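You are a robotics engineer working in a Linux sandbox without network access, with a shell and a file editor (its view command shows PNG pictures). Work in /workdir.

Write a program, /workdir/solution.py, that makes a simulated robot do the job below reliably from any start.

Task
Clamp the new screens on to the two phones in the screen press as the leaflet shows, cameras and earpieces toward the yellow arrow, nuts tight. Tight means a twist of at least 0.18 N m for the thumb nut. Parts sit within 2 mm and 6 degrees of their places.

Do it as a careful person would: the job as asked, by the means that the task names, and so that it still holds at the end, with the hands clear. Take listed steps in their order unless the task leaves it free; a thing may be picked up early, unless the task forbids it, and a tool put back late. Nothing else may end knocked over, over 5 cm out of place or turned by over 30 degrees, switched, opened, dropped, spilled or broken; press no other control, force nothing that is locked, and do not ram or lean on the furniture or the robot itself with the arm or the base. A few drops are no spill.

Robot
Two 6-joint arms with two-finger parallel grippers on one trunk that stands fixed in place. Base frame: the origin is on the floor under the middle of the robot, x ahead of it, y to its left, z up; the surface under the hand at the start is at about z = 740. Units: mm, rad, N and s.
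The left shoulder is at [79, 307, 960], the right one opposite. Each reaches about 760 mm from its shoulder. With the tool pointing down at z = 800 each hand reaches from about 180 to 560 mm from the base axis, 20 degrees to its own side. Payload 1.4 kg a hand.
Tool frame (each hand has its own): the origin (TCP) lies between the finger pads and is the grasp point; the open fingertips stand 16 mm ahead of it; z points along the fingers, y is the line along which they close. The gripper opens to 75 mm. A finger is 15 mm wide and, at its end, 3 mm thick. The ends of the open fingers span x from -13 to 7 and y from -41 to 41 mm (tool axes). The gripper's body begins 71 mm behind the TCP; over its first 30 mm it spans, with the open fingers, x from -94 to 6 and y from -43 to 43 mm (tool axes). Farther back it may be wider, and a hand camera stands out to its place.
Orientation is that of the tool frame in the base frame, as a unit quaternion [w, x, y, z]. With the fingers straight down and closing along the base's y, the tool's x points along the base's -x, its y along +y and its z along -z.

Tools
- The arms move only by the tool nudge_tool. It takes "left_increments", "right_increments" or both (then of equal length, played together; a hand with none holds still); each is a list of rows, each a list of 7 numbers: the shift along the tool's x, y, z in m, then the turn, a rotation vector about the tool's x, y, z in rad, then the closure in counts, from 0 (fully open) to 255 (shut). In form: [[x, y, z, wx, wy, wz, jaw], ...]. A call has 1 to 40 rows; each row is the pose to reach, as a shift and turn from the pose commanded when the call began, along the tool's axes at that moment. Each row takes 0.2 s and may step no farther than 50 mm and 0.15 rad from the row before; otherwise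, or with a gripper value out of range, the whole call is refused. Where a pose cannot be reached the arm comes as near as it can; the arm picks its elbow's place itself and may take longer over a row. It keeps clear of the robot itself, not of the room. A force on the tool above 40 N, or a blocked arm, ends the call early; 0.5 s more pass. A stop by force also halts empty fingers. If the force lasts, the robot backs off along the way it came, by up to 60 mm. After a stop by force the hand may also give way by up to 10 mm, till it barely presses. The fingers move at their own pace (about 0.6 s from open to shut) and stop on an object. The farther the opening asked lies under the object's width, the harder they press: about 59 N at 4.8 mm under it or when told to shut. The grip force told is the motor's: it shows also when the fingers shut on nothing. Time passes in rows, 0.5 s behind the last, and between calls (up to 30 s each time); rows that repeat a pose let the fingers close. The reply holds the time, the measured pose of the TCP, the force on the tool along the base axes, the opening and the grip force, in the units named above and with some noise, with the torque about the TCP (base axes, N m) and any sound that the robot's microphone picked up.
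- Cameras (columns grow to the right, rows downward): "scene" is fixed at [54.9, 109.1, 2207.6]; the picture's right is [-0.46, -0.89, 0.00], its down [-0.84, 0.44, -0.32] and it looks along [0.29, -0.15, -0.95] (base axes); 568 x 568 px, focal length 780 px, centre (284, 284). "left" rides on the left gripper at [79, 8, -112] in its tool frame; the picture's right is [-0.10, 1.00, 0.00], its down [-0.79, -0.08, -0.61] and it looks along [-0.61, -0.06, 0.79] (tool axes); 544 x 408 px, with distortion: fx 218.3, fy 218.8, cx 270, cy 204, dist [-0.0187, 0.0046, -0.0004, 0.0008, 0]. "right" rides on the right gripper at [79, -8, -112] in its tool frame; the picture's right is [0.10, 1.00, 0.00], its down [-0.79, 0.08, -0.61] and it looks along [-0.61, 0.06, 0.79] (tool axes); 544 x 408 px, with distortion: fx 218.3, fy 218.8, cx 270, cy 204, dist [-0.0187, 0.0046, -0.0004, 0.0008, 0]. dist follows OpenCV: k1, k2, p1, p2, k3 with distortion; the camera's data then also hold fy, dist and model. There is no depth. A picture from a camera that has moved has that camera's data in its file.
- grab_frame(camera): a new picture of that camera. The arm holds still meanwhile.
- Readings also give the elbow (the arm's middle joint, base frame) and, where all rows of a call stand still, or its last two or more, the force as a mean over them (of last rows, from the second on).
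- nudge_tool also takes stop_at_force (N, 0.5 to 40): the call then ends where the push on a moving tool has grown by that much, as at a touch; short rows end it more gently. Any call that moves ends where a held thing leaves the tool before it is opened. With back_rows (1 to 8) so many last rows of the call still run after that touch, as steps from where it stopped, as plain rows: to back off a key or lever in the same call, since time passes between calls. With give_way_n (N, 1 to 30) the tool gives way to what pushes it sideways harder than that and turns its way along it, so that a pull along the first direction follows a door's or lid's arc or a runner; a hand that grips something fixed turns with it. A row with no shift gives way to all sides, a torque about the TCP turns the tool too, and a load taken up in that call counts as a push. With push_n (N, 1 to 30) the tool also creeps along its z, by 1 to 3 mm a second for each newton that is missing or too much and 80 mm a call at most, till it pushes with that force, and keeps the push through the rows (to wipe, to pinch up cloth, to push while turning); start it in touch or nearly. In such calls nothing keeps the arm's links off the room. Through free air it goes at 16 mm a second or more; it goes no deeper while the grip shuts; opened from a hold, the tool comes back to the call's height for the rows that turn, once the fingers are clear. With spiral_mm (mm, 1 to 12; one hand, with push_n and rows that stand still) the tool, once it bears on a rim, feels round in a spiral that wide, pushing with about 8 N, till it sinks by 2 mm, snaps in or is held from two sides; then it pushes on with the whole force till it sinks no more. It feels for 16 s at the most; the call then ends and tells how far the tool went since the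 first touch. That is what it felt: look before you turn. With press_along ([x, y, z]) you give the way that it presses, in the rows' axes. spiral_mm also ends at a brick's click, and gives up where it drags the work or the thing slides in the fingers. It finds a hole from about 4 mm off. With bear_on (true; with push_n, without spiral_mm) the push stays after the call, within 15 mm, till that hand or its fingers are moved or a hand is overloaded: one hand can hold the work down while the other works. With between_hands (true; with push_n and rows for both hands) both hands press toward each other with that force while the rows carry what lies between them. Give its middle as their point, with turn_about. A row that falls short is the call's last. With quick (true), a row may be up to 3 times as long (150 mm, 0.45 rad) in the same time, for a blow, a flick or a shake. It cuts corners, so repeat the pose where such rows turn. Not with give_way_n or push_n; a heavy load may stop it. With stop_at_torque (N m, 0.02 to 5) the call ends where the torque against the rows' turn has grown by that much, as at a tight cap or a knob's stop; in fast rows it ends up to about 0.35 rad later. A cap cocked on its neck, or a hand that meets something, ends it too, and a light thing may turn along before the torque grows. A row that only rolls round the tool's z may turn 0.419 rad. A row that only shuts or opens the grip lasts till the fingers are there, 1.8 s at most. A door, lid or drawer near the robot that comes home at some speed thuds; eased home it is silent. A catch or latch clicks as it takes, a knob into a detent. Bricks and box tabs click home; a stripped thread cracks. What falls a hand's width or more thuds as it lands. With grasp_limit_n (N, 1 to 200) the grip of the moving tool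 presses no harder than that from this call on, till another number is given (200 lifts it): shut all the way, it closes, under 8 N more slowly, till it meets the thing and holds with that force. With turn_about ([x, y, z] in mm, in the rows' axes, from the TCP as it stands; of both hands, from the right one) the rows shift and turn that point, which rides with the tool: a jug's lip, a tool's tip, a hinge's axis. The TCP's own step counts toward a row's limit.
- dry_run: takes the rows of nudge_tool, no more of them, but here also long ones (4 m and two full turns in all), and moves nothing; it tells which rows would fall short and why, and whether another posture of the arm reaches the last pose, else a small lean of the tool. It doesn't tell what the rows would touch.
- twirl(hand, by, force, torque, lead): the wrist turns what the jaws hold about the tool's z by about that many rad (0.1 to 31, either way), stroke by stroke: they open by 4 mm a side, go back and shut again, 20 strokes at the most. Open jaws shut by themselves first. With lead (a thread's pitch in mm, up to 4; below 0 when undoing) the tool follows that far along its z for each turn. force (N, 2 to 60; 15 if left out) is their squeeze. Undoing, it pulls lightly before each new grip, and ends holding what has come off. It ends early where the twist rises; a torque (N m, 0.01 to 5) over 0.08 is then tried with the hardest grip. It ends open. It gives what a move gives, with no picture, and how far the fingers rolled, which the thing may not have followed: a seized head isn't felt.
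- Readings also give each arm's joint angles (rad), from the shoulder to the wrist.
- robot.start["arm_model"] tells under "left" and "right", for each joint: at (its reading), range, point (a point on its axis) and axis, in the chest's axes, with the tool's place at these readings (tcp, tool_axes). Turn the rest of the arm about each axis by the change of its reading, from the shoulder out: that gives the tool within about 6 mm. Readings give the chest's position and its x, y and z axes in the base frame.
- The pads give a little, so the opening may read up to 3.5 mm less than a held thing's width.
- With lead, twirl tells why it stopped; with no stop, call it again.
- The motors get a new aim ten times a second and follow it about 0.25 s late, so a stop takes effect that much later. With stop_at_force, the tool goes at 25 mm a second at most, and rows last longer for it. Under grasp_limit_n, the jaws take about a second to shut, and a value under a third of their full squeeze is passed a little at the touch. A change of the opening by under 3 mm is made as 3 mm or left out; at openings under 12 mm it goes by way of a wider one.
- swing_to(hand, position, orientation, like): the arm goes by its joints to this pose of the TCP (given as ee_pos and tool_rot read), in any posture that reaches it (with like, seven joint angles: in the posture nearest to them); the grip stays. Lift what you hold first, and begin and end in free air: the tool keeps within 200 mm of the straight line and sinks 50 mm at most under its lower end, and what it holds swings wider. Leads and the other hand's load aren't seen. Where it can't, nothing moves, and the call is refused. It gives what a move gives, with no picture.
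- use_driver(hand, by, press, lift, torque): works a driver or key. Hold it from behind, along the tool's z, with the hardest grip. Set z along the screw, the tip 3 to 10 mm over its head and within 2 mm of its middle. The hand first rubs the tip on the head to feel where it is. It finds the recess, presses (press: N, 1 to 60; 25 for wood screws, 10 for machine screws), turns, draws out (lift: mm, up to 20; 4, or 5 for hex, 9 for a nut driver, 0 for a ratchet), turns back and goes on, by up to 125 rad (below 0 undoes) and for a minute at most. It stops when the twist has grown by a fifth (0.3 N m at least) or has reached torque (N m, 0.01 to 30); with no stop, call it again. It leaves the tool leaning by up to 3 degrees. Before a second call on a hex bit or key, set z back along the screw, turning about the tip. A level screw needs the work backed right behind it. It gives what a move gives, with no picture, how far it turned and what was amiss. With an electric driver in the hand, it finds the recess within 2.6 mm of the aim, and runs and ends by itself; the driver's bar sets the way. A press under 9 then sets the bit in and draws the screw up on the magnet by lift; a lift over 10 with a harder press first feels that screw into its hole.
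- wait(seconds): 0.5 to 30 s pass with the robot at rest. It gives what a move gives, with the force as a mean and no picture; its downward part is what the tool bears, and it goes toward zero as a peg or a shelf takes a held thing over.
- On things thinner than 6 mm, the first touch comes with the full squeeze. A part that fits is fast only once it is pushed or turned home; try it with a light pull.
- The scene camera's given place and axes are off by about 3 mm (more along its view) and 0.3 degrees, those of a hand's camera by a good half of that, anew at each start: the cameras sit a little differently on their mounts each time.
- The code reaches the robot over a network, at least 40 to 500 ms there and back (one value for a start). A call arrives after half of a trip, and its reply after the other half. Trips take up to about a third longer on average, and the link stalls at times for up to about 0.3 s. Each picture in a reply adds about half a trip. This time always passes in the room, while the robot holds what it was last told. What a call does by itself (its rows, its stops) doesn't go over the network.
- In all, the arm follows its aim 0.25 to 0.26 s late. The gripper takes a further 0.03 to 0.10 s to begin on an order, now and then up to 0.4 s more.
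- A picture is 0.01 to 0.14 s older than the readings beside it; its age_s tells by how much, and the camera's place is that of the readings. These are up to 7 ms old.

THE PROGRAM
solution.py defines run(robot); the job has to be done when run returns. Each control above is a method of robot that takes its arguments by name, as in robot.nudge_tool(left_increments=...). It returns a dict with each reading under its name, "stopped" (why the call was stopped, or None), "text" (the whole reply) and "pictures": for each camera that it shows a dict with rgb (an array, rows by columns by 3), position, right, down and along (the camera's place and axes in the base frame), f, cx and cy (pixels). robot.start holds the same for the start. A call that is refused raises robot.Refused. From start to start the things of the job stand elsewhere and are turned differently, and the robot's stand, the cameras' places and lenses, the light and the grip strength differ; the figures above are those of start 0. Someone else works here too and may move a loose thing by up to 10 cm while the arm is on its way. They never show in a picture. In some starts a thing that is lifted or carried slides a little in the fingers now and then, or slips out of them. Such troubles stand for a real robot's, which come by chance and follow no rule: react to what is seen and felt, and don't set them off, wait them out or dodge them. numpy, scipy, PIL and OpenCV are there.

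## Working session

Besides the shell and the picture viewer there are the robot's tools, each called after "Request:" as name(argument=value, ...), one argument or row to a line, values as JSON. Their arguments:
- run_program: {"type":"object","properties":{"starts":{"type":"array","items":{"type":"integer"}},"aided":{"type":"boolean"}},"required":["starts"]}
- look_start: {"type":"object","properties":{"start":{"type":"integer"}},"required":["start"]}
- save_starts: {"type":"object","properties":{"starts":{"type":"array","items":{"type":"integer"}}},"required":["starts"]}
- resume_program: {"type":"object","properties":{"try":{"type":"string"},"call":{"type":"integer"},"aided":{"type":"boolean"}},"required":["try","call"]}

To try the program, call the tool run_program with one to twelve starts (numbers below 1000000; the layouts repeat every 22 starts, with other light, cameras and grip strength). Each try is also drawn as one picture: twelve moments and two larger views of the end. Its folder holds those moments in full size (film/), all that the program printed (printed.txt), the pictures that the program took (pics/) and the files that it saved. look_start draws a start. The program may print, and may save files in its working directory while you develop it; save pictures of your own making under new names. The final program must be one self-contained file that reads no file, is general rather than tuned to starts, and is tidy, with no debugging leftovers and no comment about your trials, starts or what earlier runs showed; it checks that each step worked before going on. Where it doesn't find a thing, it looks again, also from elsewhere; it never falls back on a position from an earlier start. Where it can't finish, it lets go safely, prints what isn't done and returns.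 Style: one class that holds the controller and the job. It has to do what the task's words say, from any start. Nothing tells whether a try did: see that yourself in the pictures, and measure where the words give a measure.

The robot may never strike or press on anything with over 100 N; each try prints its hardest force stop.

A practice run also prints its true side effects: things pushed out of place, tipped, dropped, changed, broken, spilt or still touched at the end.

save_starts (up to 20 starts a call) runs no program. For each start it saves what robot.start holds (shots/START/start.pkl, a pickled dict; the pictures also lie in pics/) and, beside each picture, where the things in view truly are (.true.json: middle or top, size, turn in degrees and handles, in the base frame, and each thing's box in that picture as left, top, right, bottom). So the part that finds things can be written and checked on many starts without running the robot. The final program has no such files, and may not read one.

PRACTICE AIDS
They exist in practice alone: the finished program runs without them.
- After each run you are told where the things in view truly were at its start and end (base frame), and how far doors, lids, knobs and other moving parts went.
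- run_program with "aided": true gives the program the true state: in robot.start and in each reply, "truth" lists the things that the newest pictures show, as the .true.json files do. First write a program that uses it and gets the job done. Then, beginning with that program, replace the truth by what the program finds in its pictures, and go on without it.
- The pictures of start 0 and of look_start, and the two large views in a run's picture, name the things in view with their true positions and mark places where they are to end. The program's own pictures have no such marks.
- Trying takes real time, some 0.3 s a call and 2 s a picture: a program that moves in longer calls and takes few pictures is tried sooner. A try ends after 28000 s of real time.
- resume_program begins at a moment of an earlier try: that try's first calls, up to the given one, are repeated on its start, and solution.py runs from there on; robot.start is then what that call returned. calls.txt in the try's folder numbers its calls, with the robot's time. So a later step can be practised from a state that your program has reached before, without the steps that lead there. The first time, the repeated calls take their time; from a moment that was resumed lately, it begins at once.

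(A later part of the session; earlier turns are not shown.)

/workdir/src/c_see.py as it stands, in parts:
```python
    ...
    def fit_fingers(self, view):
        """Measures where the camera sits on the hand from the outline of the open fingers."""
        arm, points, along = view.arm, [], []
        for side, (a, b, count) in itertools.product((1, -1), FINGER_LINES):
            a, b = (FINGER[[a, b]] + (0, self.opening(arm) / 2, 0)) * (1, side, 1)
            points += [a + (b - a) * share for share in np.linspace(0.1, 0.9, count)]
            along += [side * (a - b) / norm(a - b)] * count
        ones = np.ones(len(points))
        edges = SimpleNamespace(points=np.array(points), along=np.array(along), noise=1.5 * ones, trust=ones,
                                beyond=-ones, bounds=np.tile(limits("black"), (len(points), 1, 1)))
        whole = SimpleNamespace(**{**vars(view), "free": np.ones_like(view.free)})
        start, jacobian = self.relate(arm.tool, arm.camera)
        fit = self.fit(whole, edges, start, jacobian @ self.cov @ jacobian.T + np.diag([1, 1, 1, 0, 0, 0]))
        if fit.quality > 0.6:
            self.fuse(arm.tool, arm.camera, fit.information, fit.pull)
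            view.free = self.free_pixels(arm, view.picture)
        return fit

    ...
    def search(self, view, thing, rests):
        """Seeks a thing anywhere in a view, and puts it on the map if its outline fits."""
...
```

```bash
cd /workdir; python3 - <<'EOF'
import re
o=''
for l in open('runs/025_start0/dev.txt'):
    m=re.search(r'turn (\S+) lag (\S+) M \[.*, (\S+)\] grip (\S+) (\S+)(.*)',l)
    if m: o+=f" {round(float(m[3])*100)}"+('.' if float(m[1])<.15 else '')+m[6].strip()+(f'({m[4]})' if float(m[4])<26.4 or float(m[4])>28 else ''); g=m[5]
    elif re.search('NUT|PLAN|SUNK|LOWERED|SEATED',l): print(o, g if o else '',re.sub(' +',' ',re.sub(r'F \[arr.*','',l.strip()))); o=''
print(o)
EOF
```

```text
  [16] SUNK nut [ 0.6 0.3 -3.4 0.3 -0. 0.1] 
  [18] LOWERED nut [ 0.5 0.6 -0.5 0.3 0.1 -0. ] 
  [22] SEATED nut [ 0.4 0.5 -0.6 0.1 0.1 0.1] 
  [22] PLAN 10.0 122.97898444260211 -92.0210155573979
 5 14.4 [32] NUT [0.7 0.1 5. ] off [-0.7 -5.1 -3.8 1.3 -0.1 -0.3]
 7 14.7 [38] NUT [0.7 0.2 4.4] off [ 0.1 -3.5 0. 0.4 0. -0.4]
 7 17.3 [44] NUT [0.7 0.2 3.8] off [-0.1 -4.9 -3.3 1.2 0.3 -0.2]
 5 17.2 [50] NUT [0.7 0.2 3.2] off [ 1.2 -2.2 0.6 0.3 0.1 0. ]
 5 14.0 [56] NUT [0.7 0.2 2.6] off [-1. -5.9 -6.8 1.4 0.3 -0.4]
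 3 16.6 [62] NUT [0.7 0.2 2. ] off [-0.2 -2.7 -0.7 0.4 0. -0.1]
 3 17.2 [68] NUT [0.7 0.2 1.4] off [-3.1 -4.2 -3.4 0.8 0. -0.3]
 4 16.5 [74] NUT [0.7 0.2 0.8] off [-1.8 -6. -5.9 1.4 0.1 -0.3]
 3 8 6 7 10 6 3 10 7 6 14.0 [89] NUT [0.8 0.2 0.2] off [-0.9 -4. -1.2 0.5 0.1 -0.2]
 5 10 7 3 8 9 6 7 2 2 17.3 [104] NUT [ 0.8 0.2 -0.4] off [-1.3 -4.4 -3.4 0.8 0. -0.4]
 4 4 11 21 20. 16. 15. 11 19 26. 21. 8. 16 11. 28 14.9 [124] NUT [ 0.8 0.2 -1. ] off [-1.7 -4.4 -6.5 1.1 -0.1 -0.2]
 9 14 20 20. 16. 15. 18 12. 19 10. 21 18. 12. 18 9. 14 15.8 [145] NUT [ 0.8 0.2 -1.6] off [-1.6 -4.2 -4.1 0.8 -0. -0.3]
 10 21 17. 11. 26 15. 19 20. 9. 16 11. 18 14. 18 14. 5 16.2 [166] NUT [ 0.8 0.2 -2.2] off [-1.4 -4.5 -6.1 1.1 0.1 -0.2]
 9 19 20. 11. 17 17. 10. 17 9. 10 17 13. 19 23. 17. 8. 6. 17.0 [188] NUT [ 0.8 0.2 -2.8] off [-1.5 -4.1 -1.1 0.6 -0. -0.5]
 17 13. 15 21 22. 16. 8. 17 9. 18 17. 4. 12 17 17. 8. 8. 17.1 [210] NUT [ 0.8 0.2 -3.4] off [-1.9 -5.2 -7.2 1.4 0.2 -0. ]
 16 12. 26 15. 22 16. 16. 12. 13 30 16. 14. 20 11. 18 15. 6. 17.1 [232] NUT [ 0.8 0.2 -4. ] off [-1.3 -4.2 -4.7 1.1 -0. -0.1]
 20 12. 23 22. 10. 14 29 22. 17. 12. 15 23 19. 14. 16 8. 13. 18.3 [254] NUT [ 0.8 0.2 -4.6] off [-1.3 -3.3 -4.3 1.1 0.1 -0. ]
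 17 16. 14. 20 19. 10. 20 5. 14 23 16. 7. 12 23 25. 22. 18. 19.3 [276] NUT [ 0.8 0.2 -5.2] off [-2.6 -4.2 -4.7 0.9 -0.1 -0.5]
 17 28. 14. 15 23 19. 19. 10. 21 15. 10 11 9 5 16.7 [295] NUT [ 0.3 1.5 -2.5] off [-28.7 -13.9 8.8 2.2 -4.2 -1.8]
 3(0.0) 5(0.0) 5(0.0) 6(0.0) 3(0.0) 6(0.0) 9(0.0) 7(0.0) 6(0.0) 4(0.0) 0.0 [310] NUT [ 0.3 1.5 -3.1] off [ 0.1 -4.7 -1.9 1. 0.4 -0.4]
 9 22 15. 22 15. 22 26. 15. 26 14. 19 22. 10. 18 13. 14 16.3 [331] NUT [ 0.3 1.5 -3.7] off [-0.8 -3.6 -0.4 0.7 0.1 -0.3]
 18 8. 21 10. 20 18. 9. 14 24 10. 26 18. 10. 19 9. 4 16.2 [352] NUT [ 0.4 1.5 -4.3] off [-6.7 -4.7 0.3 0.7 -0.1 -0.6]
  [352] PLAN 0.0 136.0360697573472 -83.96393024265278
 15 21 23. 11. 29 16. 13. 17 19. 8. 15 16 19. 18. 8. 16 17. 12. 18.2 [381] NUT [ 0.3 0.7 -0. ] off [-2. -0. 2. -0. 0.1 0.4]
 15 4 14 17 14. 19 15. 17 20. 14. 19 20. 15. 17 17. 17.6 [401] NUT [ 0. 0.8 -0.3] off [-0.7 -0.6 0.5 0.2 0. 0.2]
 3 10 20 16. 12. 14 24 17. 18. 9. 17 13. 17 15. 13 14.8 [421] NUT [-0.2 0.9 -0.6] off [-1.9 0. 2.5 0.4 -0.3 0. ]
 11 18 11. 20 15. 20 21. 20. 12. 23 15. 20 14. 16 18. 23. 8. 4. 18.4 [444] NUT [-0.3 0.9 -0.8] off [-1. -0.8 1.7 0.3 -0.1 0.2]
 16 18. 17. 8. 27 12. 18 12. 25 14. 20 18. 16. 14. 19 17. 8. 19 17.4 [467] NUT [-0.5 1. -0.9] off [-2.7 -0.6 2.9 0.3 -0.5 0. ]
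 6 15 16 14. -1 14 17 23. 16. 8. 20 12. 15 25. 17.8 [486] NUT [-0.7 1. -1.3] off [-1.4 0.9 2.4 -0. -0. 0. ]
 13 11 18 20. 17. 8. 9 14 7 20 8. 8 11 16.9 [504] NUT [-0.9 1.2 -1.6] off [-1.9 1. 2.3 0.3 0.1 -0.1]
 6 8 16 15. 18 12. 2 14 13 14 8 8. 14.5 [521] NUT [-1. 1.3 -1.9] off [-0.8 1.2 2.1 0. 0.4 -0.2]
 15 19 18. 13. 24 23. 14. 22 12. 22 18. 14. 19 2. 17 17. 7. 9. 16.1 [544] NUT [-1. 1.3 -2. ] off [ 0.9 1.5 2.1 -0. 0.4 0.2]
 15 19 17. 15. 21 20. 13. 14 21 19. 16. 6. 13 5(17.2)
```

```bash
cd /workdir && sed -i 's/beyond=-ones, bounds=np.tile(limits("black"), (len(points), 1, 1)))/beyond=-ones, sheen=0.1 * ones[:, None], bounds=limits("black") * ones[:, None, None])/' src/c_see.py; sed -n '/^\[22\] PLAN/,/^\[45\]/p' runs/025_start0/dev.txt | cut -c1-170 | sed 's/  */ /g'; python3 exp/replay.py 025_start0 32 124 295 381 --zoom
```

```text
[22] PLAN 10.0 122.97898444260211 -92.0210155573979
[23] drive r 36 want [ -23 481 -900 1047 368 -2113] miss [ -1 6 -32 12 4 0] sag [ -1 -4 5 -12 3 -2]
[24] see pre:0.76/0 bar:0.90/0 bar:1.00/0 pad:0.81/0 pad:1.00/0 nut:0.98/0 nut:0.92/0 
[25] drive r 12 want [ -1 14 96 -94 2 1] miss [-2 5 -7 -2 2 1] sag [ -1 -4 5 -12 3 -2]
[26] see pre:0.69/0 redmou:0.59/0 bar:0.93/1 pad:0.91/0 pad:1.00/0 nut:0.96/0 nut:0.95/0 
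[26] servo tool [ 0.9 -1.7 0.4 0.3 -0.3 0.2] 0.8
[27] jaws 0 26.9 14.8
[28] drive r 38 want [ -40 -15 24 2 -346 3720] miss [-1 4 -1 -5 2 -4] sag [ -1 -6 8 -11 2 -3]
[28] turn 3.75 lag -10 M [0.01, -0.02, 0.05] grip 26.9 14.4 
[29] jaws 42 42.1 0.1
[31] drive r 24 want [ 46 -9 12 -18 335 -3714] miss [ 1 -6 -4 -11 7 -2] sag [ -1 -6 8 -11 2 -3]
[32] see pre:0.78/0 bar:0.88/0 bar:1.00/0 pad:0.77/0 pad:1.00/0 nut:0.90/0 nut:0.99/0 
[32] NUT [0.7 0.1 5. ] off [-0.7 -5.1 -3.8 1.3 -0.1 -0.3]
[33] jaws 0 26.5 14.6
[34] drive r 38 want [ -51 8 1 12 -334 3714] miss [ 0 -14 12 -8 -1 -4] sag [ -1 -6 8 -11 2 -3]
[34] turn 3.75 lag -11 M [-0.06, -0.04, 0.07] grip 26.5 14.7 
[35] jaws 42 41.7 0.0
[37] drive r 24 want [ 48 18 -19 -2 335 -3704] miss [ 2 3 -4 -6 1 -2] sag [ -1 -6 8 -11 2 -3]
[38] see pre:0.69/0 bar:0.84/0M bar:1.00/0 pad:0.98/0 pad:1.00/0 nut:0.80/0 nut:0.99/0 
[38] NUT [0.7 0.2 4.4] off [ 0.1 -3.5 0. 0.4 0. -0.4]
[39] jaws 0 26.9 14.8
[40] drive r 38 want [ -50 -2 -2 17 -335 3718] miss [ 1 4 -1 0 1 -7] sag [ -1 -6 8 -11 2 -3]
[40] turn 3.75 lag -15 M [0.01, -0.14, 0.07] grip 26.5 17.3 
[41] jaws 42 41.7 0.0
[43] drive r 24 want [ 48 -14 22 -25 335 -3706] miss [ 3 -4 -6 -12 -2 1] sag [ -1 -6 8 -11 2 -3]
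[44] see pre:0.82/0 bar:0.87/0 bar:1.00/0 pad:0.98/0 pad:1.00/0 nut:0.75/0 nut:0.98/0 
[44] NUT [0.7 0.2 3.8] off [-0.1 -4.9 -3.3 1.2 0.3 -0.2]
[45] jaws 0 26.9 14.6
end End()
```

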